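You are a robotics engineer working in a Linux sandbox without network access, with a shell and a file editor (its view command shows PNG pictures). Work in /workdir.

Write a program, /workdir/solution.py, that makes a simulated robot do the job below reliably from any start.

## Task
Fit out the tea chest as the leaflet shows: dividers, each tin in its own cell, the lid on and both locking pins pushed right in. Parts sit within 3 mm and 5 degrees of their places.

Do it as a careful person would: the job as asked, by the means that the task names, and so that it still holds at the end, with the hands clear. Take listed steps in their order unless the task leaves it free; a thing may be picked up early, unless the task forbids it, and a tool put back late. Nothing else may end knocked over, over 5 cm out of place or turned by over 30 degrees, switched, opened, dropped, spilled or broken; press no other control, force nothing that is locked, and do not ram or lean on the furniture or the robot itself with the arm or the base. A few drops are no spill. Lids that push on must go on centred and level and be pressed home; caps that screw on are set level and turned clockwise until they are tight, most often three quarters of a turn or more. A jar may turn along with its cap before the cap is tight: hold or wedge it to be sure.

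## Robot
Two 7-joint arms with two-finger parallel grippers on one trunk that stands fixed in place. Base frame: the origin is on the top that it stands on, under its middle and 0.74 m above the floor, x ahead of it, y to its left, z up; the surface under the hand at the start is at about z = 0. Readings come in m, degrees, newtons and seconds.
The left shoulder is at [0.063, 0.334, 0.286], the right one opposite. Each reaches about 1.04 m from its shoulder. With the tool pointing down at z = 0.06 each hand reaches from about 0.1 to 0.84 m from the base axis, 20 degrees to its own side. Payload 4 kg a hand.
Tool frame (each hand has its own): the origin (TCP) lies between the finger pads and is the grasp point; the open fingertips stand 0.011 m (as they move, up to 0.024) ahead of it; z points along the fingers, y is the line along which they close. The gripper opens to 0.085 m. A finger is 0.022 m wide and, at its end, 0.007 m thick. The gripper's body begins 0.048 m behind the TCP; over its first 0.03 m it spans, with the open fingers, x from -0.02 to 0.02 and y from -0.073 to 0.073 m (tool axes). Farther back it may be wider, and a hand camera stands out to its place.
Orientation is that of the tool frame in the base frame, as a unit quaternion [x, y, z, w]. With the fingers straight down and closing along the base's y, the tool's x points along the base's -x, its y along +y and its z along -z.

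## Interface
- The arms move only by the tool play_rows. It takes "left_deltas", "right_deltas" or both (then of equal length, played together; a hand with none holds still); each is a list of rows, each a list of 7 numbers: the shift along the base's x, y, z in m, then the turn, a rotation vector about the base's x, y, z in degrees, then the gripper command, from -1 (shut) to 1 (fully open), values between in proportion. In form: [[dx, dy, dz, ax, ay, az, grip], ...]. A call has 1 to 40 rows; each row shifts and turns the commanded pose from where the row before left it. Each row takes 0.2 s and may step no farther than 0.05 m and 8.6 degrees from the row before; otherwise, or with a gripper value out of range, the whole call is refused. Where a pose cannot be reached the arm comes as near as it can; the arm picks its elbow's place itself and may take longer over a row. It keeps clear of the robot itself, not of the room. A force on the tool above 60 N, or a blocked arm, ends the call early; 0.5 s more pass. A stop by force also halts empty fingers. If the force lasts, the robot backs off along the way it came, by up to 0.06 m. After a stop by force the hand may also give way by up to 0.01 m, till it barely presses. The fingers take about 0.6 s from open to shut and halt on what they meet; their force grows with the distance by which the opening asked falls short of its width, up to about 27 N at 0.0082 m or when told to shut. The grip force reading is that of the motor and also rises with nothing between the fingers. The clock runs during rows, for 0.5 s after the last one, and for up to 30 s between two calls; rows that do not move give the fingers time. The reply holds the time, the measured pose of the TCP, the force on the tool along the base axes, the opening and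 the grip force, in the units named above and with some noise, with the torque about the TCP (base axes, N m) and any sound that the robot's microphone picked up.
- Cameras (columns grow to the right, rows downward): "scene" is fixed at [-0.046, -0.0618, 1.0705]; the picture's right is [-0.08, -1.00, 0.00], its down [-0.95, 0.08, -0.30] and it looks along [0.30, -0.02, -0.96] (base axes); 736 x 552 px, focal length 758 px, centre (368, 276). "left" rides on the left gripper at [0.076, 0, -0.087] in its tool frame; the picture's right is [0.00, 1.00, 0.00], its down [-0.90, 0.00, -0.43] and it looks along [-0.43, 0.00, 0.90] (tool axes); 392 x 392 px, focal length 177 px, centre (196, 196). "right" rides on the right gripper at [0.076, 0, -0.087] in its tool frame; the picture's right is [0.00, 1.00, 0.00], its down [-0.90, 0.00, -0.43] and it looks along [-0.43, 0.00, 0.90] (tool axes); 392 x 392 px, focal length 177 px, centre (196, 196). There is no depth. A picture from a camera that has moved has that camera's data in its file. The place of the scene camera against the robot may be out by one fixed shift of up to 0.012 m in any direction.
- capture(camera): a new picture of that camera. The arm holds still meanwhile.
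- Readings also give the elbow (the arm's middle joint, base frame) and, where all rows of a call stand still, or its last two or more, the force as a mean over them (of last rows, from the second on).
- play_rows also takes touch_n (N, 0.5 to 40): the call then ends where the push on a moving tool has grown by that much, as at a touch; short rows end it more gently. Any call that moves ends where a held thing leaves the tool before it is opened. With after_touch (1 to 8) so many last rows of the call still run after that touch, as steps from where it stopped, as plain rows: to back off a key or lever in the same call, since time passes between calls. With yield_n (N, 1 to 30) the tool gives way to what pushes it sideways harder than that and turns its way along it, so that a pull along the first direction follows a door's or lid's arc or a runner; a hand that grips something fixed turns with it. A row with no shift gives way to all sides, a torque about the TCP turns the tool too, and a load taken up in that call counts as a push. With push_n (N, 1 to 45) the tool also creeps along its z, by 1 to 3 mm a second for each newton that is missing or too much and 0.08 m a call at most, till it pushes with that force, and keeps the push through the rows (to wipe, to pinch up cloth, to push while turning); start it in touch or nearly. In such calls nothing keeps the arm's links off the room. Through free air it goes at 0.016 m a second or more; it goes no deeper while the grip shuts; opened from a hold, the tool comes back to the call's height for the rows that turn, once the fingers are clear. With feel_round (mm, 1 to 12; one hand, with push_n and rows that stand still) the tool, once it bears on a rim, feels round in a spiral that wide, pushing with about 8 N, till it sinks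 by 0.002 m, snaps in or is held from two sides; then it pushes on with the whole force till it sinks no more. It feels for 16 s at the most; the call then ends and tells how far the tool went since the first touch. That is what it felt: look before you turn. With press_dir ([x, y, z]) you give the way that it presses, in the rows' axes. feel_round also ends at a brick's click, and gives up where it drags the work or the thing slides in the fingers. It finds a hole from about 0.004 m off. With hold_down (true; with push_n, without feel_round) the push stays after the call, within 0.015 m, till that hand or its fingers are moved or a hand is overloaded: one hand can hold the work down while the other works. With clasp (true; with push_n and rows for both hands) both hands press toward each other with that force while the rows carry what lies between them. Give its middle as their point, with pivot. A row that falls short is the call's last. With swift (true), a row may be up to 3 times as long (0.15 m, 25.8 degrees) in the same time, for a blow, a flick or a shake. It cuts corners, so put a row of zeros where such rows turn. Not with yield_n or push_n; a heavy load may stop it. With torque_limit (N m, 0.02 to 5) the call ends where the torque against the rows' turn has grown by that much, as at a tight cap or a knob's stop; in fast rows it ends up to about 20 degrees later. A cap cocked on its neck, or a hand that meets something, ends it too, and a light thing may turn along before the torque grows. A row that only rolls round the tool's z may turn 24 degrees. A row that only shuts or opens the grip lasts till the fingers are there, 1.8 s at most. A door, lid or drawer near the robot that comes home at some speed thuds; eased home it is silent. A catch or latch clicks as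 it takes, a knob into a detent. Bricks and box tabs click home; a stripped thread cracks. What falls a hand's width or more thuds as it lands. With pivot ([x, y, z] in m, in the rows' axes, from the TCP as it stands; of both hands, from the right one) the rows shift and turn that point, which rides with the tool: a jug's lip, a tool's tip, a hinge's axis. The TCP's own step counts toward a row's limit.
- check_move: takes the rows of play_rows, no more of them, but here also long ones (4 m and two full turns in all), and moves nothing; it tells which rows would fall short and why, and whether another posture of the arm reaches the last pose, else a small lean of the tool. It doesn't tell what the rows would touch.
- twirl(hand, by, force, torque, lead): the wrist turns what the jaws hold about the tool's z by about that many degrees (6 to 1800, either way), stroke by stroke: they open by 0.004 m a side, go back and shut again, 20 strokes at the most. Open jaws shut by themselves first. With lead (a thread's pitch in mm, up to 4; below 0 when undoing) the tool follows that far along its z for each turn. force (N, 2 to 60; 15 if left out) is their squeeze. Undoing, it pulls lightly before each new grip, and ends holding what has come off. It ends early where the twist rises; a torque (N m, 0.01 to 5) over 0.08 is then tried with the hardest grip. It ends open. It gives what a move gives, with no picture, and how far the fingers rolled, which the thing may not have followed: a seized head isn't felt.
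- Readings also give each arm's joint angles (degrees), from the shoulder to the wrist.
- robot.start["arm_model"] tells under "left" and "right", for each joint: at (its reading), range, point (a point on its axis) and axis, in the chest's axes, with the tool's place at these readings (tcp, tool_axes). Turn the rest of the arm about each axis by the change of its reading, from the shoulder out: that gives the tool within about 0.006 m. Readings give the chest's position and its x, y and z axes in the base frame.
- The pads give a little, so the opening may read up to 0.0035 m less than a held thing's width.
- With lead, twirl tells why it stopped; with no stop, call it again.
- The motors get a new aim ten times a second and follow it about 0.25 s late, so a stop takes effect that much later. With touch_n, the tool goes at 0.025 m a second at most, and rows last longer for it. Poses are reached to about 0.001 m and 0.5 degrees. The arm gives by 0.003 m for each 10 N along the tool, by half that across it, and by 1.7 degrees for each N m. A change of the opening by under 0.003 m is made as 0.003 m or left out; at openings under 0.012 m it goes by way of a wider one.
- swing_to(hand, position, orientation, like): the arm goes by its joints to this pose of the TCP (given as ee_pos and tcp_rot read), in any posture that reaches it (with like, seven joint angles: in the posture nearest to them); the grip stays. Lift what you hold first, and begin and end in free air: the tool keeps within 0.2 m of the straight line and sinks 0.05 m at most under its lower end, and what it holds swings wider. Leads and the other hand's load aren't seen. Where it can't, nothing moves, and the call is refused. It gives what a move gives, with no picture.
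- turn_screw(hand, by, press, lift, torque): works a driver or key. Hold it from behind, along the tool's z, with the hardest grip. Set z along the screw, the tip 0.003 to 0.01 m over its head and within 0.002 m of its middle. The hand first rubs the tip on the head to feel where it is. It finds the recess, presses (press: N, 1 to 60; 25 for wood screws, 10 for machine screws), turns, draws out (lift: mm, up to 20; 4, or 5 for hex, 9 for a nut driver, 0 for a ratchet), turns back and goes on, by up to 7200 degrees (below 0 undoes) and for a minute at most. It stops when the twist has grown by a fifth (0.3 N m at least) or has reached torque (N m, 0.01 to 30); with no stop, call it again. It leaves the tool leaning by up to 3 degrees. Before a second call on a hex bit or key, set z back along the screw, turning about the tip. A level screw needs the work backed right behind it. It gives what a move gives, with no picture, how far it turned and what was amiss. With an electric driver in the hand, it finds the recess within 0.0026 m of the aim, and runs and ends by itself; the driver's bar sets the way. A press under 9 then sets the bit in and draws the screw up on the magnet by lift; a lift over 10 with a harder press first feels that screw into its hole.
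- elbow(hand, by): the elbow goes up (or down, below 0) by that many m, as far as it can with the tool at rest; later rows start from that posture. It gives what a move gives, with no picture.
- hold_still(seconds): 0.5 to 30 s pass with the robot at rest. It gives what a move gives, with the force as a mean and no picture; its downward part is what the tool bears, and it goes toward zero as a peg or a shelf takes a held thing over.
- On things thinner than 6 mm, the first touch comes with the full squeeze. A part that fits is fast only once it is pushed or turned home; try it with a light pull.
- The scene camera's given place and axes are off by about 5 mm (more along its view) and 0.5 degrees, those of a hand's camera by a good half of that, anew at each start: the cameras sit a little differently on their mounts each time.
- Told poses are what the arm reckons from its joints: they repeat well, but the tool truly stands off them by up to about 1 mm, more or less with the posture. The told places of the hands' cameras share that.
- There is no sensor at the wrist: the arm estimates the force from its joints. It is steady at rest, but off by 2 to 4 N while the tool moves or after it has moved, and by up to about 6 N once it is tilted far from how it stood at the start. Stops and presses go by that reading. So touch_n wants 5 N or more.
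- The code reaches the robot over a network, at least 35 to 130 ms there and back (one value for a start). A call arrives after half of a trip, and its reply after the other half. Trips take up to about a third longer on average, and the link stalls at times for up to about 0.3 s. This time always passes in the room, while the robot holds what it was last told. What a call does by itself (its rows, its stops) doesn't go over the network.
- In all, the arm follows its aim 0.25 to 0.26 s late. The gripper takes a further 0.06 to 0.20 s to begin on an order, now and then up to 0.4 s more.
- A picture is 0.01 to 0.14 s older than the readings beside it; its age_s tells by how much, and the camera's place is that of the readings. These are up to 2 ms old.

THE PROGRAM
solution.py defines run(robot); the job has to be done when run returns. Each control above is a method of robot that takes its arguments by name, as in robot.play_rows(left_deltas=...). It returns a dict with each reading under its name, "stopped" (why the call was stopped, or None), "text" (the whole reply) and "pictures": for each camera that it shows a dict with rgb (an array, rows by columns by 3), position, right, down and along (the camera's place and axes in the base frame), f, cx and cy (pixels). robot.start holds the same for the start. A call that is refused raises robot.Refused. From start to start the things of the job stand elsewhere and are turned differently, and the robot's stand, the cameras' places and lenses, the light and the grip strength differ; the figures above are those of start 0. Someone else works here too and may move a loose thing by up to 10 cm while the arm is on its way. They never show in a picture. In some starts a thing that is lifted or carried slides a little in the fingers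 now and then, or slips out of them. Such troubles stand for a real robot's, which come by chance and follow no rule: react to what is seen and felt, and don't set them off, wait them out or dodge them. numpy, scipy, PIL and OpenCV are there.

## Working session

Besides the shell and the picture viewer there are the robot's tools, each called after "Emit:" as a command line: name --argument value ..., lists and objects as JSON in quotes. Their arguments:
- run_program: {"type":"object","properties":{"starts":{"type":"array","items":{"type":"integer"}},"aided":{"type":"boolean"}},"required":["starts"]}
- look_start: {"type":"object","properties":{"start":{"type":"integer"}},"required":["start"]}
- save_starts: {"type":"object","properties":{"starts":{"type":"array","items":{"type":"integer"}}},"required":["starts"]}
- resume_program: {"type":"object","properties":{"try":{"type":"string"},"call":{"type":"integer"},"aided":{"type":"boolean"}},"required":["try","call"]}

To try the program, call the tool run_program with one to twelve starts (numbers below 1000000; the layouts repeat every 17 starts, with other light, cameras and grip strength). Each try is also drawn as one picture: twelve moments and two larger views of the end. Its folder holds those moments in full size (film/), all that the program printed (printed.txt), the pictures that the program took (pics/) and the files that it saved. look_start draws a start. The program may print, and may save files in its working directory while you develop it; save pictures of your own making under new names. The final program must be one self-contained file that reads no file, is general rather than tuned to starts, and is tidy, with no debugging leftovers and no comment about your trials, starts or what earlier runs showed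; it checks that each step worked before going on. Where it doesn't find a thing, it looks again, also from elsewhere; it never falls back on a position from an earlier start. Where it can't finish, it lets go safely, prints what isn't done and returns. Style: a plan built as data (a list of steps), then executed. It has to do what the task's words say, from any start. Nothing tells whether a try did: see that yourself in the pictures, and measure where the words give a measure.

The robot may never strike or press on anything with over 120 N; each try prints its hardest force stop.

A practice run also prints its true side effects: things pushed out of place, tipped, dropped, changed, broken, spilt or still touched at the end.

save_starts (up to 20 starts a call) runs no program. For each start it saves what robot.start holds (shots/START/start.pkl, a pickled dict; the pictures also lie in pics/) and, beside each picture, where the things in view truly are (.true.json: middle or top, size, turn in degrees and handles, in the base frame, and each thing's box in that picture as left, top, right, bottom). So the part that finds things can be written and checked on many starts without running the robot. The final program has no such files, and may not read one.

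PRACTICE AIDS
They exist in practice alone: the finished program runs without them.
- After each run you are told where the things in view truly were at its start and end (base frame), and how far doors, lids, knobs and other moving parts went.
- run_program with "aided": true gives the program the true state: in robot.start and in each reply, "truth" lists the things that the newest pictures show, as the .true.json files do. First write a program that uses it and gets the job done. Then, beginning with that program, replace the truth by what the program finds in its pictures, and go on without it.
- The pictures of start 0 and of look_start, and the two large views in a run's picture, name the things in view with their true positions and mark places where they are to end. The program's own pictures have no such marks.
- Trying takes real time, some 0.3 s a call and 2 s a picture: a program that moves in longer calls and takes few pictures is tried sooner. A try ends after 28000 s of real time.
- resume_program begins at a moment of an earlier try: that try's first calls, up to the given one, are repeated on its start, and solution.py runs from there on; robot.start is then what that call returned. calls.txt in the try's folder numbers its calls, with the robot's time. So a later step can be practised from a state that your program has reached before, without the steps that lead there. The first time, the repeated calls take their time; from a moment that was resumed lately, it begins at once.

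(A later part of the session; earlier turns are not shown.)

```bash
cd /workdir; cat src/i_choose.py
```

```text
# ---------------------------------------------------------------- choosing arm, grip and goal

# A target at home is in the chest's frame. With an onward move, the target is where the other hand takes over.
# With an opening of zero the part is not lifted but dragged to the target.
Move = namedtuple("Move", "cost arm grip opening target home drop onward", defaults=(0.0, None))
Option = namedtuple("Option", "cost q size", defaults=(np.inf, None, 0.0))
APPROACH = 0.04
LET_GO = 10 * MM
SELF_CLEARANCE = 9 * MM
MEETING_POINTS = ((0.3, 0, 0.18), (0.36, 0, 0.22))


def cheapest(moves):
    return min((move for move in moves if np.isfinite(move.cost)), key=lambda move: move.cost, default=None)


def to_cruise(T, balls, least=0.0):
    return raised(T, max(least, CRUISE - lowest(T, balls)))


def load_balls(part, held):
    """A part that is held at a pose, as balls in the tool frame."""
    return np.c_[apply(held, part.shape.hull[:, :3]), part.shape.hull[:, 3]]


def with_load(part, held, gap):
    return np.vstack([hand_balls(gap), load_balls(part, held)])


def pick_track(part, T, grip, opening):
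    """Tool poses for a part at T: over it, just short of it, at it, and with it lifted."""
    grasp = T @ grip.T
    near = grasp @ pose(-APPROACH * EZ)
    return np.array([to_cruise(near, hand_balls(opening)), near, grasp,
                     to_cruise(grasp, with_load(part, inv(grip.T), grip.width), 0.06)])


def backing(T):
    """A tool pose and the one to which the hand backs away from it."""
    return T @ pose(np.outer([0, -0.06], EZ))


def way_out(part, target, home):
    return target[:3, :3] @ part.kind.way_out if home else EZ


def place_track(part, held, width, target, home):
    """Tool poses with a part in the hand: over its target, ready for the last stroke, and there."""
    goal = target @ inv(held)
    ready = pose(way_out(part, target, home) * part.kind.stroke) @ goal
    return np.array([to_cruise(ready, with_load(part, held, width)), ready, goal])


def rough_grips(part):
    """Grips from above that suit a part's outline as it lies, whatever its faces. They serve to move it aside.

    A grip that is not square to the part turns it as the fingers shut, which is harmless only with a pin.
    """
    surface = apply(part.T, part.shape.edges.points) / MM
    closings = [(unit(axis * (1, 1, 0)), 0) for axis in part.T[:3, :3].T if abs(axis[2]) < 0.72]
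    if part.kind is LOCKING_PIN:
        closings += [(turn(EZ, yaw) @ closings[0][0], 2) for yaw in (30, 60, -30, -60)]
    grips = []
    for (closing, cost), offset, lean in product(closings, np.linspace(-1, 1, 9), (0, 12, -12, 25, -25, 40, -40)):
        along, approach = np.cross(closing, EZ), leaning(closing, lean)
        centre = part.middle / MM + offset * (np.ptp(surface @ along) / 2 + 2) * along
        x, y, z = np.array([np.cross(closing, approach), closing, approach]) @ (surface - centre).T
        y, z = y[np.abs(x) < 11], z[np.abs(x) < 11]
        if len(y) > 3 and 4 < np.ptp(y) < 70:
            tip, width = centre + closing * (y.min() + y.max()) / 2 + approach * min(z.max(), 8), np.ptp(y)
            for grip in pinches(tip, closing, approach, width, cost + width / 25 + 1.5 * abs(offset), True, width - 3):
                T = raised(grip.T, max(0, (surface[:, 2].min() + 1) * MM - lowest(grip.T, hand_balls(grip.width))))
                if between_pads(apply(inv(T), surface * MM), grip.width) > grip.width - 1.2 * MM:
                    grips.append(grip._replace(T=inv(part.T) @ T))
    return grips


def between_pads(points, gap):
    """How wide the stretch of some points in the tool frame is that lies well inside the pads."""
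    across = points[(np.abs(points[:, 0]) < 9.2 * MM) & (points[:, 2] < fingertip(gap) - 1.8 * MM), 1]
    return np.ptp(across) if len(across) else 0.0


def drag_track(T, shift):
    """Poses of the shut fingers as they come down to T and then slide along."""
    return np.array([to_cruise(T, hand_balls(0), 0.05), *pose(np.outer(np.linspace(0, 1, 6), shift)) @ T])


def meeting_poses(giver, first, second):
    """Poses of a part in the air between the arms at which each of two grips leans toward its own arm."""
    if abs(first.T[:3, 2] @ second.T[:3, 2]) > 0.95:
        return []
    sides = [(0, giver.side, 1), (0, -giver.side, 1)]
    R = Rotation.align_vectors(sides, [-first.T[:3, 2], -second.T[:3, 2]])[0].as_matrix()
    return [pose(point, turn(EZ, yaw) @ R) for point in MEETING_POINTS for yaw in (0, 30, -30)]


class Chooser:
    """Weighs the ways of taking one part as it lies now.

    Grips that have failed count against it. With a squeeze, the fingers may come that much nearer to racks and mats.
    """

    def __init__(self, bench, part, failed=(), squeeze=0.0):
        self.bench, self.part, self.failed = bench, part, failed
        self.fixtures, self.mats = ([Box(box.T, box.half - (squeeze, squeeze, 0)) for box in boxes]
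                                    for boxes in (bench.fixtures, bench.mats))
        self.walls = {arm: bench.walls(arm, parked=True) for arm in bench.arms}
        self.picks = {}

    @staticmethod
    def follow(arm, track, gap, walls):
        """How awkward a track is for an arm, and the posture to begin it in."""
        q, cost = arm.postures(track[None], walls)
        room = room_for(track, hand_balls(gap), walls + arm.column).min() if np.isfinite(cost[0]) else 0
        return Option(cost[0] + max(0, 0.02 - room) / 0.006, q[0]) if room > SELF_CLEARANCE else Option()

    def picking(self, arm, grip):
        """The option of taking the part so; its size is the opening to come with."""
        key = arm, grip.T.tobytes()
        if key not in self.picks:
            option = self.weigh_pick(arm, grip)
            self.picks[key] = option._replace(cost=option.cost + self.penalty(arm, grip))
        return self.picks[key]

    def penalty(self, arm, grip):
        again = [apart(self.part.T @ grip.T, tried) for used, tried in self.failed if used is arm]
        return sum(1.8 if length < 0.008 and angle < 10 else 0.4 for length, angle in again)

    def weigh_pick(self, arm, grip):
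        part, options = self.part, [Option()]
        for i, extra in enumerate(part.kind.openings):
            opening = min(grip.width + extra, FULL_GAP)
            room = self.finger_room(grip, opening)
            if room > 2 * MM:
                cost, q, _ = self.follow(arm, pick_track(part, part.T, grip, opening), opening, self.walls[arm])
                options.append(Option(cost + 0.3 * i + max(0, 7 * MM - room) / (3 * MM), q, opening))
                if room > 7 * MM:
                    break
        return min(options, key=lambda option: option.cost)

    def finger_room(self, grip, opening):
        """The least clearance of the hand as it comes to the part, shuts on it and lifts it."""
        bench, part = self.bench, self.part
        grasp, shut = part.T @ grip.T, hand_balls(grip.width)
        others = bench.things(*[other for other in bench.parts if other.name == part.name])
        if grip.by_feel:
            grasp, ground = raised(grasp, 1.8 * MM), others + self.fixtures + self.mats + [TABLE]
            if min(room_for(grasp, balls, ground) for balls in (shut, hand_balls(opening))) < 2 * MM:
                return 0.0
        elif lowest(grasp, shut) < MAT_TOP + MM:
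            return 0.0
        coming = room_for(grasp @ pose(np.outer([0, -0.012, -0.025, -0.04], EZ)), hand_balls(opening),
                          others + part.boxes + self.fixtures)
        return min(coming.min(), room_for(raised(grasp, np.array([0.015, 0.035])), shut, others).min() + 3 * MM)

    def placing(self, arm, grip, target, home):
        """The option of setting the part down so; its size is how far above the goal the fingers have room to open."""
        part = self.part
        target = self.bench.chest.T @ target if home else target
        track = place_track(part, inv(grip.T), grip.width, target, home)
        kept_up = linkage_balls(round(grip.width / MM)) if grip.by_feel else hand_balls(grip.width)
        if not home and lowest(track[2], kept_up) < MAT_TOP + MM:
            return Option()
        cost, q, _ = self.follow(arm, track, grip.width + LET_GO, self.walls[arm])
        if np.isfinite(cost):
            things = self.bench.things(part)
            for drop in np.arange(0, 23 if home and part.kind is TEA_TIN else 1, 2) * MM:
                poses = pose(np.outer(drop + np.array([0, 0.012, 0.03]), way_out(part, target, home))) @ track[2]
                if all(room_for(poses, hand_balls(gap), things).min() > MM for gap in (grip.width + LET_GO, grip.width)):
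                    return Option(cost + (drop > 0) + drop / (6 * MM), q, drop)
        return Option()

    def lean_costs(self, grips, targets, home):
        """What it costs that the fingers lean: for each grip as it is taken, and at each target."""
        tools = np.array([grip.T for grip in grips])
        taken = tilt(self.part.T @ tools)
        placed = tilt((self.bench.chest.T @ targets if home else targets)[None] @ tools[:, None])
        return (np.where(taken > 78, np.inf, [grip.cost for grip in grips] + (taken / 40) ** 2 + taken / 100),
                np.where(placed > (35 if home else 78), np.inf, (placed / (20 if home else 45)) ** 2 + placed / 100))

    def best(self, grips, targets, costs, home):
        """The cheapest move to any of the targets, or None."""
        if not (len(grips) and len(targets)):
            return None
        taken, placed = self.lean_costs(grips, targets, home)
        bounds, best = taken[:, None] + placed + costs, None
        for i, j in zip(*np.unravel_index(np.argsort(bounds, None)[:np.isfinite(bounds).sum()], bounds.shape)):
            if best and bounds[i, j] + (0.8 if home else 2.0) > best.cost:
                break
            for arm in self.bench.arms:
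                pick = self.picking(arm, grips[i])
                place = self.placing(arm, grips[i], targets[j], home) if np.isfinite(pick.cost) else Option()
                if np.isfinite(place.cost):
                    cost = bounds[i, j] + pick.cost + place.cost + 0.4 * arm.effort(place.q, pick.q)
                    if not best or cost < best.cost:
                        best = Move(cost, arm, grips[i], pick.size, targets[j], home, place.size)
        return best

    # ---- by way of the table

    def spare_spots(self):
        """Free flat spots that both arms reach well, the best first."""
        bench, part = self.bench, self.part
        spots, to_edge, room = bench.openness(part, grid(*bench.area, 0.015))
        room = np.where(to_edge > 0.048, room - np.abs(part.shape.hull[:, :2]).max(), 0)
        reach = np.array([np.linalg.norm((spots - arm.chain.shoulder)[:, :2], axis=1) for arm in bench.arms])
        scores = 3 + 15 * np.minimum(room, 0.05) - 3 * np.abs(np.clip(reach, 0.34, 0.65) - reach).sum(0)
        return peaks(spots, np.where((room > 0.012) & (spots[:, 0] > 0.05), scores, 0), 0.08, 6)

    def places(self, rests):
        """Poses of the part on the spare spots, turned every way."""
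        rests = raised(rests, -lowest(rests, self.part.shape.hull))
        return np.array([pose(spot, turn(EZ, yaw)) @ rest
                         for spot in self.spare_spots() for yaw in range(0, 360, 45) for rest in rests])

    def refuge(self):
        """Where the hand that holds the part can set it down with the fingers about straight down; or None."""
        part, arm = self.part, self.part.carrier
        square = settled(part.shape, pose(R=downward(0)) @ part.local, 55)
        grip = Grip(inv(part.local), arm.gap, 0, True, 0)
        move = cheapest(Move(self.placing(arm, grip, T, False).cost + i / 40, arm, grip, arm.gap, T, False)
                        for i, T in enumerate(self.places(pose(R=[square[:3, :3]]))))
        return move.target if move else None

    def aside(self, grips, rests, most=np.inf):
        """The cheapest move to a spare spot, counting how hard it would be to take the part from there."""
        places = self.places(rests)
        return self.best(grips, places, np.minimum([self.regrip_cost(T) for T in places], most), False)

    def regrip_cost(self, T):
        """The cost of taking the part from a pose, by a grip from which it can then be set upright."""
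        part = copy(self.part)
        part.believe(T)
        later = Chooser(self.bench, part)
        grips = sorted(part.kind.grips, key=lambda grip: grip.cost)
        tools = np.array([grip.T for grip in grips])
        worst = np.maximum(tilt(T @ tools), tilt(tools))
        return min(later.picking(arm, grips[i]).cost for i in np.flatnonzero(worst < worst.min() + 1)[:2]
                   for arm in self.bench.arms)

    def upright_aside(self):
        return self.aside(self.part.kind.grips, self.part.shape.rests[:1])

    def lying_aside(self):
        shape = self.part.shape
        lying = [rest @ way for rest in shape.rests if abs(rest[2, 2]) < 0.01 for way in shape.symmetries]
        return self.aside(self.part.kind.grips, np.array(lying)) if self.part.kind is TEA_TIN else None

    def roughly_aside(self):
        """Aside as the part lies; but a pin that stands on its head is set down aslant, to fall on its side."""
        part = self.part
        on_its_head = part.kind is LOCKING_PIN and abs(part.T[2, 0]) > 0.7
        return self.aside(rough_grips(part), pose(R=[turn(EY, 35) if on_its_head else part.T[:3, :3]]), 3)

    def hemmed_in(self, shifts):
        """A cost for how little room the part would leave the fingers and the arms after each shift."""
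        ends = apply(self.part.T, np.outer([-0.052, 0.052], EX)) + shifts[:, None]
        _, to_edge, room = self.bench.openness(self.part, ends.reshape(-1, 3))
        lack = np.maximum(0, 0.055 - np.minimum(to_edge + 5 * MM, room)).reshape(-1, 2)
        return 150 * lack.min(1) + 40 * lack.max(1) + 25 * np.maximum(0, 0.15 - ends[..., 0].mean(1))

    def slides(self):
        """Shifts that leave the part less hemmed in, with their costs, the best first.

        It may brush along other things, but must part from a rack, which it could hook and pull along.
        """
        bench, part = self.bench, self.part
        obstacles = bench.things(part) + bench.mats + bench.backdrop + MAST
        surface = np.c_[apply(part.T, part.shape.edges.points) + 2 * MM * EZ, np.zeros(len(part.shape.edges.points))]
        lengths = np.arange(1, 51) * 6 * MM
        least = min(0.0, room_for(np.eye(4), surface, obstacles)) - 2 * MM
        off_rack = np.minimum(3 * MM, room_for(np.eye(4), surface, bench.fixtures) - MM + lengths / 4)
        shifts = [np.zeros(3)]
        for angle in np.r_[heading(bench.chest.T) + np.arange(0, 360, 10), heading(part.T) + np.array([0, 180])]:
            way = np.outer(lengths, turn(EZ, angle) @ EX)
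            free = (room_for(pose(way), surface, obstacles) > least) & (room_for(pose(way), surface, bench.fixtures) > off_rack)
            shifts += list(way[np.minimum.accumulate(free)][2::3])
        hemmed = self.hemmed_in(np.array(shifts))
        costs = hemmed + 8 * np.linalg.norm(shifts, axis=1)
        return [(costs[i], shifts[i]) for i in np.argsort(costs) if hemmed[i] < hemmed[0] - 0.3]

    def dragging(self):
        """The cheapest way to slide a flat part into the open under the shut fingertips, or None."""
        bench, part = self.bench, self.part
        things, moves = bench.things(part) + bench.fixtures, []
        for cost, shift in self.slides()[:36:2]:
            cost += 6 * part.T[2, 2] ** 2
            for along, yaw, lean in product((0, -0.035, 0.035), range(0, 360, 45), (0, 15)):
                R = downward(heading(part.T) + yaw) @ turn(EY, -lean)
                T = pose(apply(part.T, along * EX) - fingertip(0) * R[:, 2], R)
                track = drag_track(raised(T, (3 + lean / 5) * MM), shift)
                if room_for(track, hand_balls(0), things).min() > 3 * MM:
                    grip = Grip(inv(part.T) @ track[1], 0.0, cost + 30 * abs(along) + lean / 15, True, 0.0)
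                    moves += [Move(grip.cost + self.follow(arm, track, 0, self.walls[arm]).cost + self.penalty(arm, grip),
                                   arm, grip, 0.0, pose(shift) @ part.T, False) for arm in bench.arms]
            if cheapest(moves):
                break
        return cheapest(moves)

    # ---- by way of the other hand

    def by_handover(self, targets):
        """The cheapest way for one hand to take the part and offer it to the other, which fits it. Or None."""
        kind, moves = self.part.kind, []
        taken = self.lean_costs(kind.passing_grips, targets, True)[0]
        placed = self.lean_costs(kind.grips, targets, True)[1]
        for giver in self.bench.arms:
            taker, firsts, seconds = self.bench.other(giver), [], []
            for i in np.flatnonzero(np.isfinite(taken)):
                pick = self.picking(giver, kind.passing_grips[i])
                firsts.append(Move(taken[i] + pick.cost, giver, kind.passing_grips[i], pick.size, None, False))
            for i, j in np.argwhere(np.isfinite(placed)):
                grip = kind.grips[i]
                cost = grip.cost + placed[i, j] + self.placing(taker, grip, targets[j], True).cost
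                seconds.append(Move(cost, taker, grip, grip.width + kind.openings[0], targets[j], True))
            for first, second in product(*(sorted(some, key=lambda move: move.cost)[:4] for some in (firsts, seconds))):
                if np.isfinite(first.cost + second.cost):
                    moves += [first._replace(cost=self.meeting_cost(first, second, T), target=T, onward=second)
                              for T in meeting_poses(giver, first.grip, second.grip)]
        return cheapest(moves)

    def meeting_cost(self, first, second, T):
        giving = self.follow(first.arm, backing(T @ first.grip.T), first.opening, self.walls[first.arm])
        if not np.isfinite(giving.cost):
            return np.inf
        walls = self.bench.furniture + MAST + first.arm.body(giving.q, first.opening)
        taking = self.follow(second.arm, pick_track(self.part, T, second.grip, second.opening)[:3], second.opening, walls)
        return first.cost + giving.cost + taking.cost + second.cost

    def choose(self):
        """Straight into the chest if that is sound; else by a change of grip. None if no grip reaches it."""
        kind = self.part.kind
        targets = self.part.place @ kind.shape.symmetries
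        ways = [(0, lambda: self.best(kind.grips, targets, 0, True)),
                (3, lambda: self.by_handover(targets) if kind.passing_grips else self.upright_aside()),
                (7, self.dragging if kind.passing_grips else self.lying_aside), (9, self.roughly_aside)]
        best, least = None, np.inf
        for detour, way in ways:
            move = way() if least > detour + 4.5 else None
            if move and move.cost + detour < least:
                best, least = move, move.cost + detour
        return best
```

```bash
cd /workdir; cat src/h_bench.py
```

```text
# ---------------------------------------------------------------- looking at the bench

# What the hands keep out of, in mm from the chest: two walls, the leaflet and the corner with the cruet stand.
FURNITURE = [block((400, -900, -100), (600, 900, 1500)), block((-900, -800, -100), (900, -595, 1500)),
             Box(pose((0.285, 0.03, 0.133), turn(EY, 36)), np.array([0.012, 0.23, 0.175])),
             block((215, -570, 0), (400, -250, 32)), block((240, -480, 0), (335, -335, 90))]
# Where nothing is sought or put down: round the cruet stand and off the table's edges.
OUT_OF_BOUNDS = [block((192, -570, 0), (400, -250, 30)),
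                 block((-1500, -900, -100), (-385, 1500, 0)), block((-1500, 590, -100), (900, 1500, 0))]
WORK_AREA = np.array([(-0.37, -0.57), (0.33, 0.58)])
CLUTTER = block((-2, -2, -1), (2, 2, CLUTTER_TOP), 1)
TABLE = block((-2, -2, -1), (2, 2, 0), 1)
MAT_TOP = MAT_HEIGHT * MM
PLATE = patch(14, [(-78.5, z) for z in (16, 19, 22)], -EY)[:, :3] @ turn(EZ, 90)

BEARINGS = np.array([EZ] + [turn(EZ, azimuth) @ turn(EY, slant) @ EZ for slant in (18, 35, 50, 65)
                            for azimuth in range(0, 360, 30)])
SPOTS = np.array([(0, -0.25), (0.4, -0.2), (-0.4, -0.2), (0, -0.55), (0, 0.05)])
SPOT_COSTS = np.array([0, 0.3, 0.3, 0.3, 0.3])
CAMERA_TURNS = np.array([[[aimed(-bearing) @ turn(EZ, roll) @ aimed([*spot, 1]).T for roll in range(0, 360, 30)]
                          for spot in SPOTS] for bearing in BEARINGS])


def degrees_from(direction):
    return np.degrees(np.arccos(np.clip(BEARINGS @ unit(direction), -1, 1)))


def unlike(views, point):
    """A cost for each bearing that is close to one of these views."""
    return sum((np.maximum(0, 48 - degrees_from(view.bearing(point))) / 8 for view in views), np.zeros(len(BEARINGS)))


def edge_on(part, views):
    """A cost for each bearing that shows a flat part by its edge, or by the same face as one of these views."""
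    normal = part.T[:3, :3] @ part.kind.face
    facing = BEARINGS @ normal
    shown = [facing * (view.bearing(part.middle) @ normal) > 0 for view in views]
    return 8 * np.maximum(0, 0.4 - np.abs(facing)) + 2 * np.sum(shown, 0)


def doubt(points, decoys):
    """Halves the credit of each point for every time that a closer look found nothing there."""
    return 0.5 ** sum(np.linalg.norm((points - decoy)[..., :2], axis=-1) < 0.03 for decoy in decoys)


def grid(lo, hi, step):
    x, y = np.meshgrid(*(np.arange(a, b, step) for a, b in zip(lo, hi)))
    return np.c_[x.ravel(), y.ravel(), np.zeros(x.size)]


class Bench:
    """The arms, their cameras and what they have seen."""

    def __init__(self, robot):
        self.robot = robot
        readings = {key: value for key, value in robot.start.items() if key.startswith(HANDS)}
        self.arms = [Arm(robot, name, readings) for name in HANDS]
        self.cameras = {arm: Camera(inv(arm.T) @ told_pose(robot.start["pictures"][arm.name])) for arm in self.arms}
        self.chest = Part(Step("chest", THE_CHEST, "walnut", np.eye(4)))
        self.parts = [Part(step) for step in PLAN]
        self.lid = next(part for part in self.parts if part.kind is THE_LID)
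        self.furniture = [block((450, -900, 0), (900, 900, 280))]
        self.backdrop, self.fixtures, self.mats = [], [], []
        self.area = np.array([(0.0, -0.6), (0.6, 0.6)])
        self.lifted = set()  # the colours of parts that may have fallen on top of something
        self.surveys = 0

    def other(self, arm):
        return self.arms[1 - self.arms.index(arm)]

    def by_distance(self, point):
        return sorted(self.arms, key=lambda arm: abs(arm.chain.shoulder[1] - point[1]))

    def things(self, *left_out):
        return [box for part in [self.chest, *self.parts] if part not in left_out for box in part.boxes]

    def walls(self, arm, parked=False):
        """All that an arm's links must miss; the other arm counts as it stands, or as parked."""
        other = self.other(arm)
        return self.furniture + MAST + other.body(other.parked if parked else other.q, other.gap)

    # ---- getting about

    def travel(self, arm, q):
        held = [part for part in self.parts if part.carrier is arm]
        return arm.travel(q, self.walls(arm), self.things(*held) + [CLUTTER])

    def park(self, arm):
        """Takes an arm out of the way; where there is no route, it first goes back the way it came."""
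        if np.abs(arm.q - arm.parked).max() < 8:
            return
        arm.rise()
        for earlier in arm.trail[::-1]:
            if self.travel(arm, arm.parked):
                return
            self.travel(arm, earlier)
        raise Setback(f"the {arm.name} arm finds no way out")

    def capture(self, arm):
        picture = self.robot.capture(camera=arm.name)["pictures"][arm.name]
        other = self.other(arm)
        blockers = self.backdrop + MAST + other.body(other.q, other.gap) + arm.links(arm.q)
        return View(picture, self.cameras[arm], arm.T, arm.gap, blockers)

    def look(self, arm, point, reach, costs, subject=None, spot_costs=SPOT_COSTS):
        """Pictures a point from about so far, along the cheapest clear bearing. None if the arm cannot."""
        if arm.opening < FULL_GAP:
            arm.rise()
            arm.set_gap(FULL_GAP)
        walls, things = self.walls(arm), self.things(subject)
        eyes = point + np.multiply.outer(reach * np.array([1, 1.3]), BEARINGS)
        marks = point + np.vstack([np.zeros(3), CORNERS[1::2] * 12 * MM])
        marks = np.broadcast_to(marks[:, None, None], (len(marks), *eyes.shape))
        costs = costs + 5 * hidden(marks, eyes, walls + arm.column + things).mean(0) + np.array([[0], [0.8]])
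        poses = pose(eyes[:, :, None, None], CAMERA_TURNS) @ inv(self.cameras[arm].mount)
        costs = (costs[..., None, None] + spot_costs[:, None]).repeat(poses.shape[3], -1).ravel()
        poses = poses.reshape(-1, 4, 4)
        costs = costs + tilt(poses) / 45 + apart(arm.T, poses)[1] / 250
        costs[lowest(poses, arm.balls()[::4]) < CRUISE] = np.inf
        order = np.argsort(costs)[:np.isfinite(costs).sum()]
        for batch in np.array_split(order, 1 + len(order) // 250)[:8]:
            q, awkward = arm.postures(poses[batch, None], walls)
            total = costs[batch] + awkward + arm.effort(q)
            clear = (i for i in np.argsort(total)[:np.isfinite(total).sum()]
                     if room_for(poses[batch[i]], arm.balls(), walls + things + arm.column) > 0.018)
            for i in islice(clear, 4):
                if self.travel(arm, arm.chain.settle(q[i], poses[batch[i]])[0]):
                    return self.capture(arm)
        return None

    def screened(self, part, reach):
        """A cost for each bearing from which other things hide some of a part."""
        box, eyes = part.boxes[0], part.middle + reach * BEARINGS
        corners = np.broadcast_to(apply(box.T, 0.9 * CORNERS * box.half)[:, None], (len(CORNERS), *eyes.shape))
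        return 4 * hidden(corners, eyes, self.things(part)).mean(0)

    def look_with_either(self, arms, point, reach, costs, subject=None):
        for arm in arms:
            self.park(self.other(arm))
            view = self.look(arm, point, reach, costs, subject)
            if view:
                return view
        return None

    # ---- telling things in pictures

    def sights(self, part, views):
        return [Sight(view, part.colour, self.things(part)) for view in views]

    def seeds(self, part, sights, area, count, decoys):
        """The likeliest places of a part's middle, each with the height of what it would lie on."""
        girth = part.shape.girth
        ground = table = grid(*area, np.clip(0.6 * girth, 4 * MM, 15 * MM))
        for below, top in ((self.chest, CHEST_RIM - 4), (self.lid, LID_HEIGHT)):
            if part.colour in self.lifted and below is not part and below.boxes:
                over = distance(Box(below.T, np.array([0.1, 0.115, 1])), table) < 0
                ground = np.vstack([ground, table[over] + (below.T[2, 3] + top * MM) * EZ])
        points = np.vstack([ground + height * EZ for height in part.kind.heights])
        free = least_distance(self.things(part) + self.backdrop + MAST, points) > min(0.7 * girth, 0.012)
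        points = np.c_[points, np.tile(ground[:, 2], len(part.kind.heights))][free]
        if part.colour == "white":
            scores = votes(sights, [dark_print(sight) for sight in sights], points[:, :3], 0.6 * girth)
        else:
            scores = votes(sights, [sight.likeness for sight in sights], points[:, :3], girth)
        return peaks(points, scores * doubt(points[:, :3], decoys), max(1.7 * girth, 0.02), count)

    def merit(self, part, found, sights):
        """How well a fit is borne out by its edges, its colour and its print."""
        merit = found.support * np.sqrt(filled(part.shape, found.T, sights))
        if part.kind is TEA_TIN:
            merit *= min(1.0, (0.25 if part.colour == "white" else 0.6) + 2 * abs(lettering(found.T, sights)))
        return merit

    def rested(self, part, found, sights):
        """A fit set square on what lies under it, unless the pictures clearly speak against that."""
        shape = part.shape
        T = settled(shape, found.T, max(9, part.kind.slack))
        surface = apply(T, np.vstack([shape.edges.points, shape.hull[:, :3]]))
        foot = surface[surface[:, 2] < surface[:, 2].min() + 0.2 * MM]
        foot = np.c_[0.8 * foot + 0.2 * foot.mean(0), np.zeros(len(foot))]
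        drops = np.arange(-4, 7, 0.2) * MM
        free = room_for(raised(np.eye(4), -drops), foot, self.things(part) + self.fixtures + self.mats + [TABLE]) > 0
        if np.abs(T[2, :3]).max() < 0.9999 or free.all() or not free[0]:
            return found
        poses = scattered(raised(T, -drops[free.argmin()]), 2 * MM)
        level = fit(shape, poses, sights, SEARCH[3:], prior_along(T[:3, :3], FLAT))[0]
        return level if weight(level) > 0.75 * weight(found) - 15 else found

    def refine(self, part, poses, sights):
        """The best fit that grows from some poses, or None if it is another part or clashes with one."""
        shape, kind = part.shape, part.kind
        stages = SEARCH[2:] if kind is LOCKING_PIN else SEARCH
        first = fit(shape, poses, sights, stages, kind.freedom)[0]
        poses = first.T @ kind.lookalikes
        found = max(first, fit(shape, poses, sights, SEARCH[2:], kind.freedom)[0], key=weight)
        if kind.rival and weight(fit(kind.rival, poses, sights, SEARCH[2:], kind.freedom)[0]) > weight(found):
            return None
        if kind.racked_height:
            racked = fit(shape, scattered(levelled(found.T, kind.racked_height), shape.girth / 2), sights, SEARCH[2:], FLAT)[0]
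            found = racked if weight(racked) > 0.7 * weight(found) else found
        found = self.rested(part, found, sights)
        T = found.T
        if kind.way_up and kind.way_up(T, sights) < 0:
            T = T @ pose(R=turn(EX, 180))
        if least_distance(self.things(part) + MAST, apply(T, shape.core)).min() < -1 * MM:
            return None
        return found._replace(T=settled(shape, T, kind.slack))

    def recognise(self, part, views, area, count, least, decoys=()):
        """Seeks a part in an area of the table. Its pose, or None if nothing has the least merit."""
        sights = self.sights(part, views)
        starts = [guesses(part.shape, seed, seed[3]) for seed in self.seeds(part, sights, area, count, decoys)]
        if part.boxes:
            starts.insert(0, np.vstack([part.T[None], guesses(part.shape, part.middle, 0.0)]))
        best = None
        for poses in starts:
            found = self.refine(part, poses, sights)
            if not found:
                continue
            enough = min(1.0, found.seen / (24000 * part.shape.girth))
            merit = self.merit(part, found, sights) * enough * doubt(found.T[:3, 3], decoys)
            if merit > least:
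                best, least = found.T, merit
            if best is not None and least > SURE:
                break
        return best

    def around(self, part):
        return np.clip(part.middle[:2] + [[-0.15], [0.15]], *self.area)

    def track(self, part, views, stages=POLISH, freedom=LOOSE):
        """Fits a part where it is believed to be. Returns the fit and its merit."""
        sights = self.sights(part, views)
        found = fit(part.shape, part.T, sights, stages, np.minimum(freedom, part.kind.freedom))[0]
        return found, self.merit(part, found, sights)

    def measure(self, part, views):
        """Corrects what is believed of a part by a little."""
        found = self.rested(part, self.track(part, views)[0], self.sights(part, views))
        part.believe(settled(part.shape, found.T, part.kind.slack), part.carrier)

    # ---- the chest

    def find_chest(self):
        """Finds the chest from high up, and with it the furniture."""
        for arm in self.arms:
            x, _, z = arm.T[:3, 3]
            arm.shift(max(0, 0.36 - z) * EZ, step=0.04)
            arm.shift(min(0, 0.4 - x) * EX, step=0.04)
        views = [self.capture(arm) for arm in self.arms]
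        for y in (0, 0.15, -0.15, 0.35, -0.35):
            point = np.array([0.27, y, 0.03])
            view = self.look_with_either(self.by_distance(point), point, 0.42, degrees_from(EZ) / 10)
            views = views[-3:] + [view] if view else views
            T = self.recognise(self.chest, views, self.area, 4, 0.2)
            if T is not None:
                break
        else:
            raise Setback("the chest is nowhere to be seen")
        self.chest.believe(levelled(nearest(T @ CHEST.symmetries, np.eye(4)), 0))
        origin = pose(self.chest.T[:3, 3])
        self.furniture, self.area = moved(origin, FURNITURE), WORK_AREA + origin[:2, 3]
        feet = [Box(pose(arm.chain.shoulder * (1, 1, 0)), np.array([0.06, 0.06, 0.004])) for arm in self.arms]
        self.backdrop = self.furniture + moved(origin, OUT_OF_BOUNDS) + feet

    def circle_chest(self, arm, start):
        """Views from all round the chest, which show it in different parts of the picture."""
        views = []
        for i, azimuth in enumerate(range(start, start + 360, 45)):
            bearing = turn(EZ, arm.side * azimuth) @ turn(EY, (18, 40)[i % 2]) @ EZ
            spot_costs = 2.0 * (np.arange(len(SPOTS)) != (1, 0, 2, 3)[i % 4])
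            views.append(self.look(arm, self.chest.middle, 0.21, degrees_from(bearing) / 12, self.chest, spot_costs))
        return [view for view in views if view]

    def calibrate(self, arm):
        """Learns how a camera sits on its hand from views all round the chest, and finds the chest's front."""
        for start in (0, 30, 60):
            self.cameras[arm].correction = np.eye(4)
            views = self.circle_chest(arm, start)
            if len(views) > 3:
                self.follow_chest(views[-2:])
                T, support = calibrate(self.cameras[arm], CHEST, self.chest.T, self.sights(self.chest, views))
                if support > 0.3:
                    break
        else:
            raise Setback("the views of the chest do not agree")
        ways = levelled(T, 0) @ CHEST.symmetries
        brass = [colour_share("brass", apply(T, PLATE), -T[:3, 0], views) for T in ways]
        self.chest.believe(ways[int(brass[1] > brass[0] + 0.4)])

    def follow_chest(self, views):
        """Brings the chest's place up to date, if these views show enough of it."""
        chest, lid = self.chest, self.lid
        shape, own = (SHUT_CHEST, [chest, lid]) if lid.carrier is chest else (CHEST, [chest])
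        sights = [Sight(view, chest.colour, self.things(*own)) for view in views]
        found = fit(shape, chest.T, sights, SEARCH[3:], FLAT)[0]
        if found.seen < 150:
            return
        shifted = fit(shape, scattered(chest.T, 4 * MM), sights, SEARCH[3:], FLAT)[0]
        if weight(shifted) > 1.25 * max(weight(found), 20):
            found = shifted
        if found.support < 0.2:
            turns = [turn(EZ, heading(chest.T) + yaw) for yaw in range(-45, 46, 15)]
            others = self.things(chest, *[part for part in self.parts if part.carrier is chest])
            found = fit(shape, pose(grid(*self.around(chest), 0.025)[:, None], turns),
                        [Sight(view, chest.colour, others) for view in views], SEARCH, FLAT)[0]
        if found.support > 0.2:
            chest.believe(levelled(found.T, 0))

    # ---- the loose parts

    def survey(self, wanted=None):
        """Looks over the whole table, each time from other places, and seeks every loose part anew."""
        (x0, y0), (x1, y1) = self.area
        first = not self.surveys
        bearing = turn(EZ, 130 * self.surveys) @ turn(EY, 25 * bool(self.surveys)) @ EZ
        self.surveys += 1
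        views = []
        for arm in self.arms:
            self.park(self.other(arm))
            if first:
                self.calibrate(arm)
            for along, out in ((0.65, 0.2), (0.65, 0.62), (0.45, 0.75), (0.25, 0.62), (0.25, 0.2)):
                point = np.array([x0 + along * (x1 - x0), (y0 + y1 + arm.side * out * (y1 - y0)) / 2, 0.03])
                views.append(self.look(arm, point, 0.31, degrees_from(bearing) / 15))
        views = [view for view in views if view]
        self.follow_chest(views)
        loose = {part: part.T for part in self.parts if part.carrier is None}
        for part in loose:
            part.believe(None)
        for part in sorted(loose, key=lambda part: (part.colour in ("white", "ivory"), -part.shape.girth)):
            count, least = (24, 0.06) if part is wanted else (14, 0.11)
            part.believe(loose[part])
            part.believe(self.recognise(part, views, self.area, count, least, part.decoys))
        self.mats = self.find_mats(views) or self.mats

    def take_stock(self):
        """Finds the chest and the parts, and notes the racks and cradles in which these stand."""
        self.find_chest()
        while self.surveys < 3 and not all(part.boxes for part in self.parts):
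            self.survey()
        self.fixtures = [box for part in self.parts if part.boxes
                         for box in moved(levelled(part.T, part.kind.racked_height), part.kind.holder)]

    def find_mats(self, views):
        """The mats on either side of the chest, as boxes."""
        sights = [Sight(view, "mat", self.things()) for view in views]
        points = grid(*self.area, 0.015) + MAT_TOP * EZ
        green = points[shown_share(points, sights) > 0.5]
        turns, mats = [turn(EZ, yaw) for yaw in range(0, 180, 15)], []
        for side in (1, -1):
            own = green[side * (green[:, 1] - self.chest.T[1, 3]) > 0, :2]
            if len(own) > 40:
                middle = np.percentile(own, (3, 97), axis=0).mean(0)
                found = fit(MAT, pose(grid(middle - 0.05, middle + 0.06, 0.025)[:, None], turns), sights, SEARCH, FLAT)[0]
                mats += moved(found.T, MAT.solids) if found.support > 0.2 else []
        return mats

    def openness(self, part, points):
        """The ground under some points, how far that is from a mat's edge, and how far from other things."""
        outside = least_distance([Box(mat.T, mat.half + EZ) for mat in self.mats], points)
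        ground = points * (1, 1, 0) + np.outer(outside < 0, MAT_TOP * EZ)
        others = self.things(part) + self.fixtures + self.backdrop + MAST
        return ground, np.abs(outside), least_distance(others, ground + 0.015 * EZ)

    def locate(self, part):
        """Looks at a part from near by, until views from different sides agree. Returns those views."""
        views = []
        for _ in range(10):
            if not part.boxes:
                self.survey(part)
                views = []
                if not part.boxes:
                    raise Setback("it is nowhere to be seen")
            middle = part.middle
            reach = 0.15 + 0.7 * np.abs(part.shape.hull[:, :2]).max() + 0.02 * (part.kind is TEA_TIN)
            costs = unlike(views, middle) + edge_on(part, views[-1:]) + self.screened(part, reach)
            if part.kind is TEA_TIN and len(views) > 1:
                costs += np.minimum(*(degrees_from(s * part.T[:3, 2]) for s in (1, -1))) / 20
            view = self.look_with_either(self.by_distance(middle), middle, reach, costs, part)
            views = views[-2:] + [view] if view else views
            if view and len(views) < 2:
                continue
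            if view and np.linalg.norm(middle - self.chest.middle) < 0.16:
                self.follow_chest(views)
            T = self.recognise(part, views, self.around(part), 4, 0.15) if view else None
            if T is None:
                if len(views) > 2 or not view:
                    part.decoys.append(middle)
                    part.believe(None)
                continue
            part.believe(T)
            views = [view for view in views if self.bears_out(view, part)] if self.bears_out(views[-1], part) else []
            if np.linalg.norm(part.middle - middle) < 0.04 and self.enough(part, views):
                self.refresh(part, views)
                return views
        raise Setback("no two views of it agree")

    def enough(self, part, views):
        """Whether views that agree on a part are enough: three are, and two if they show it clearly."""
        if len(views) != 2:
            return len(views) > 2
        if part.kind is TEA_TIN:
            return lettering(part.T, self.sights(part, views)) > 0.12
        return self.track(part, views)[1] > 0.25

    def bears_out(self, view, part, if_hidden=False):
        found, merit = self.track(part, [view], POLISH[2:], HARDLY_TURNED)
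        if found.seen < 5000 * part.shape.girth and merit < 0.09:
            return if_hidden
        shift = apply(found.T, part.shape.middle) - part.middle
        return merit > 0.09 and np.linalg.norm(np.cross(shift, view.bearing(part.middle))) < 4 * MM

    def refresh(self, subject, views):
        """Checks that the neighbours of a part still are where they were."""
        for part in self.parts:
            if part is subject or part.carrier or not part.boxes or np.linalg.norm(part.middle - subject.middle) > 0.2:
                continue
            found, merit = self.track(part, views)
            if merit < 0.13 and found.seen > 100:
                T = self.recognise(part, views, self.around(part), 3, 0.17)
                part.believe(part.T if T is None else T)
```

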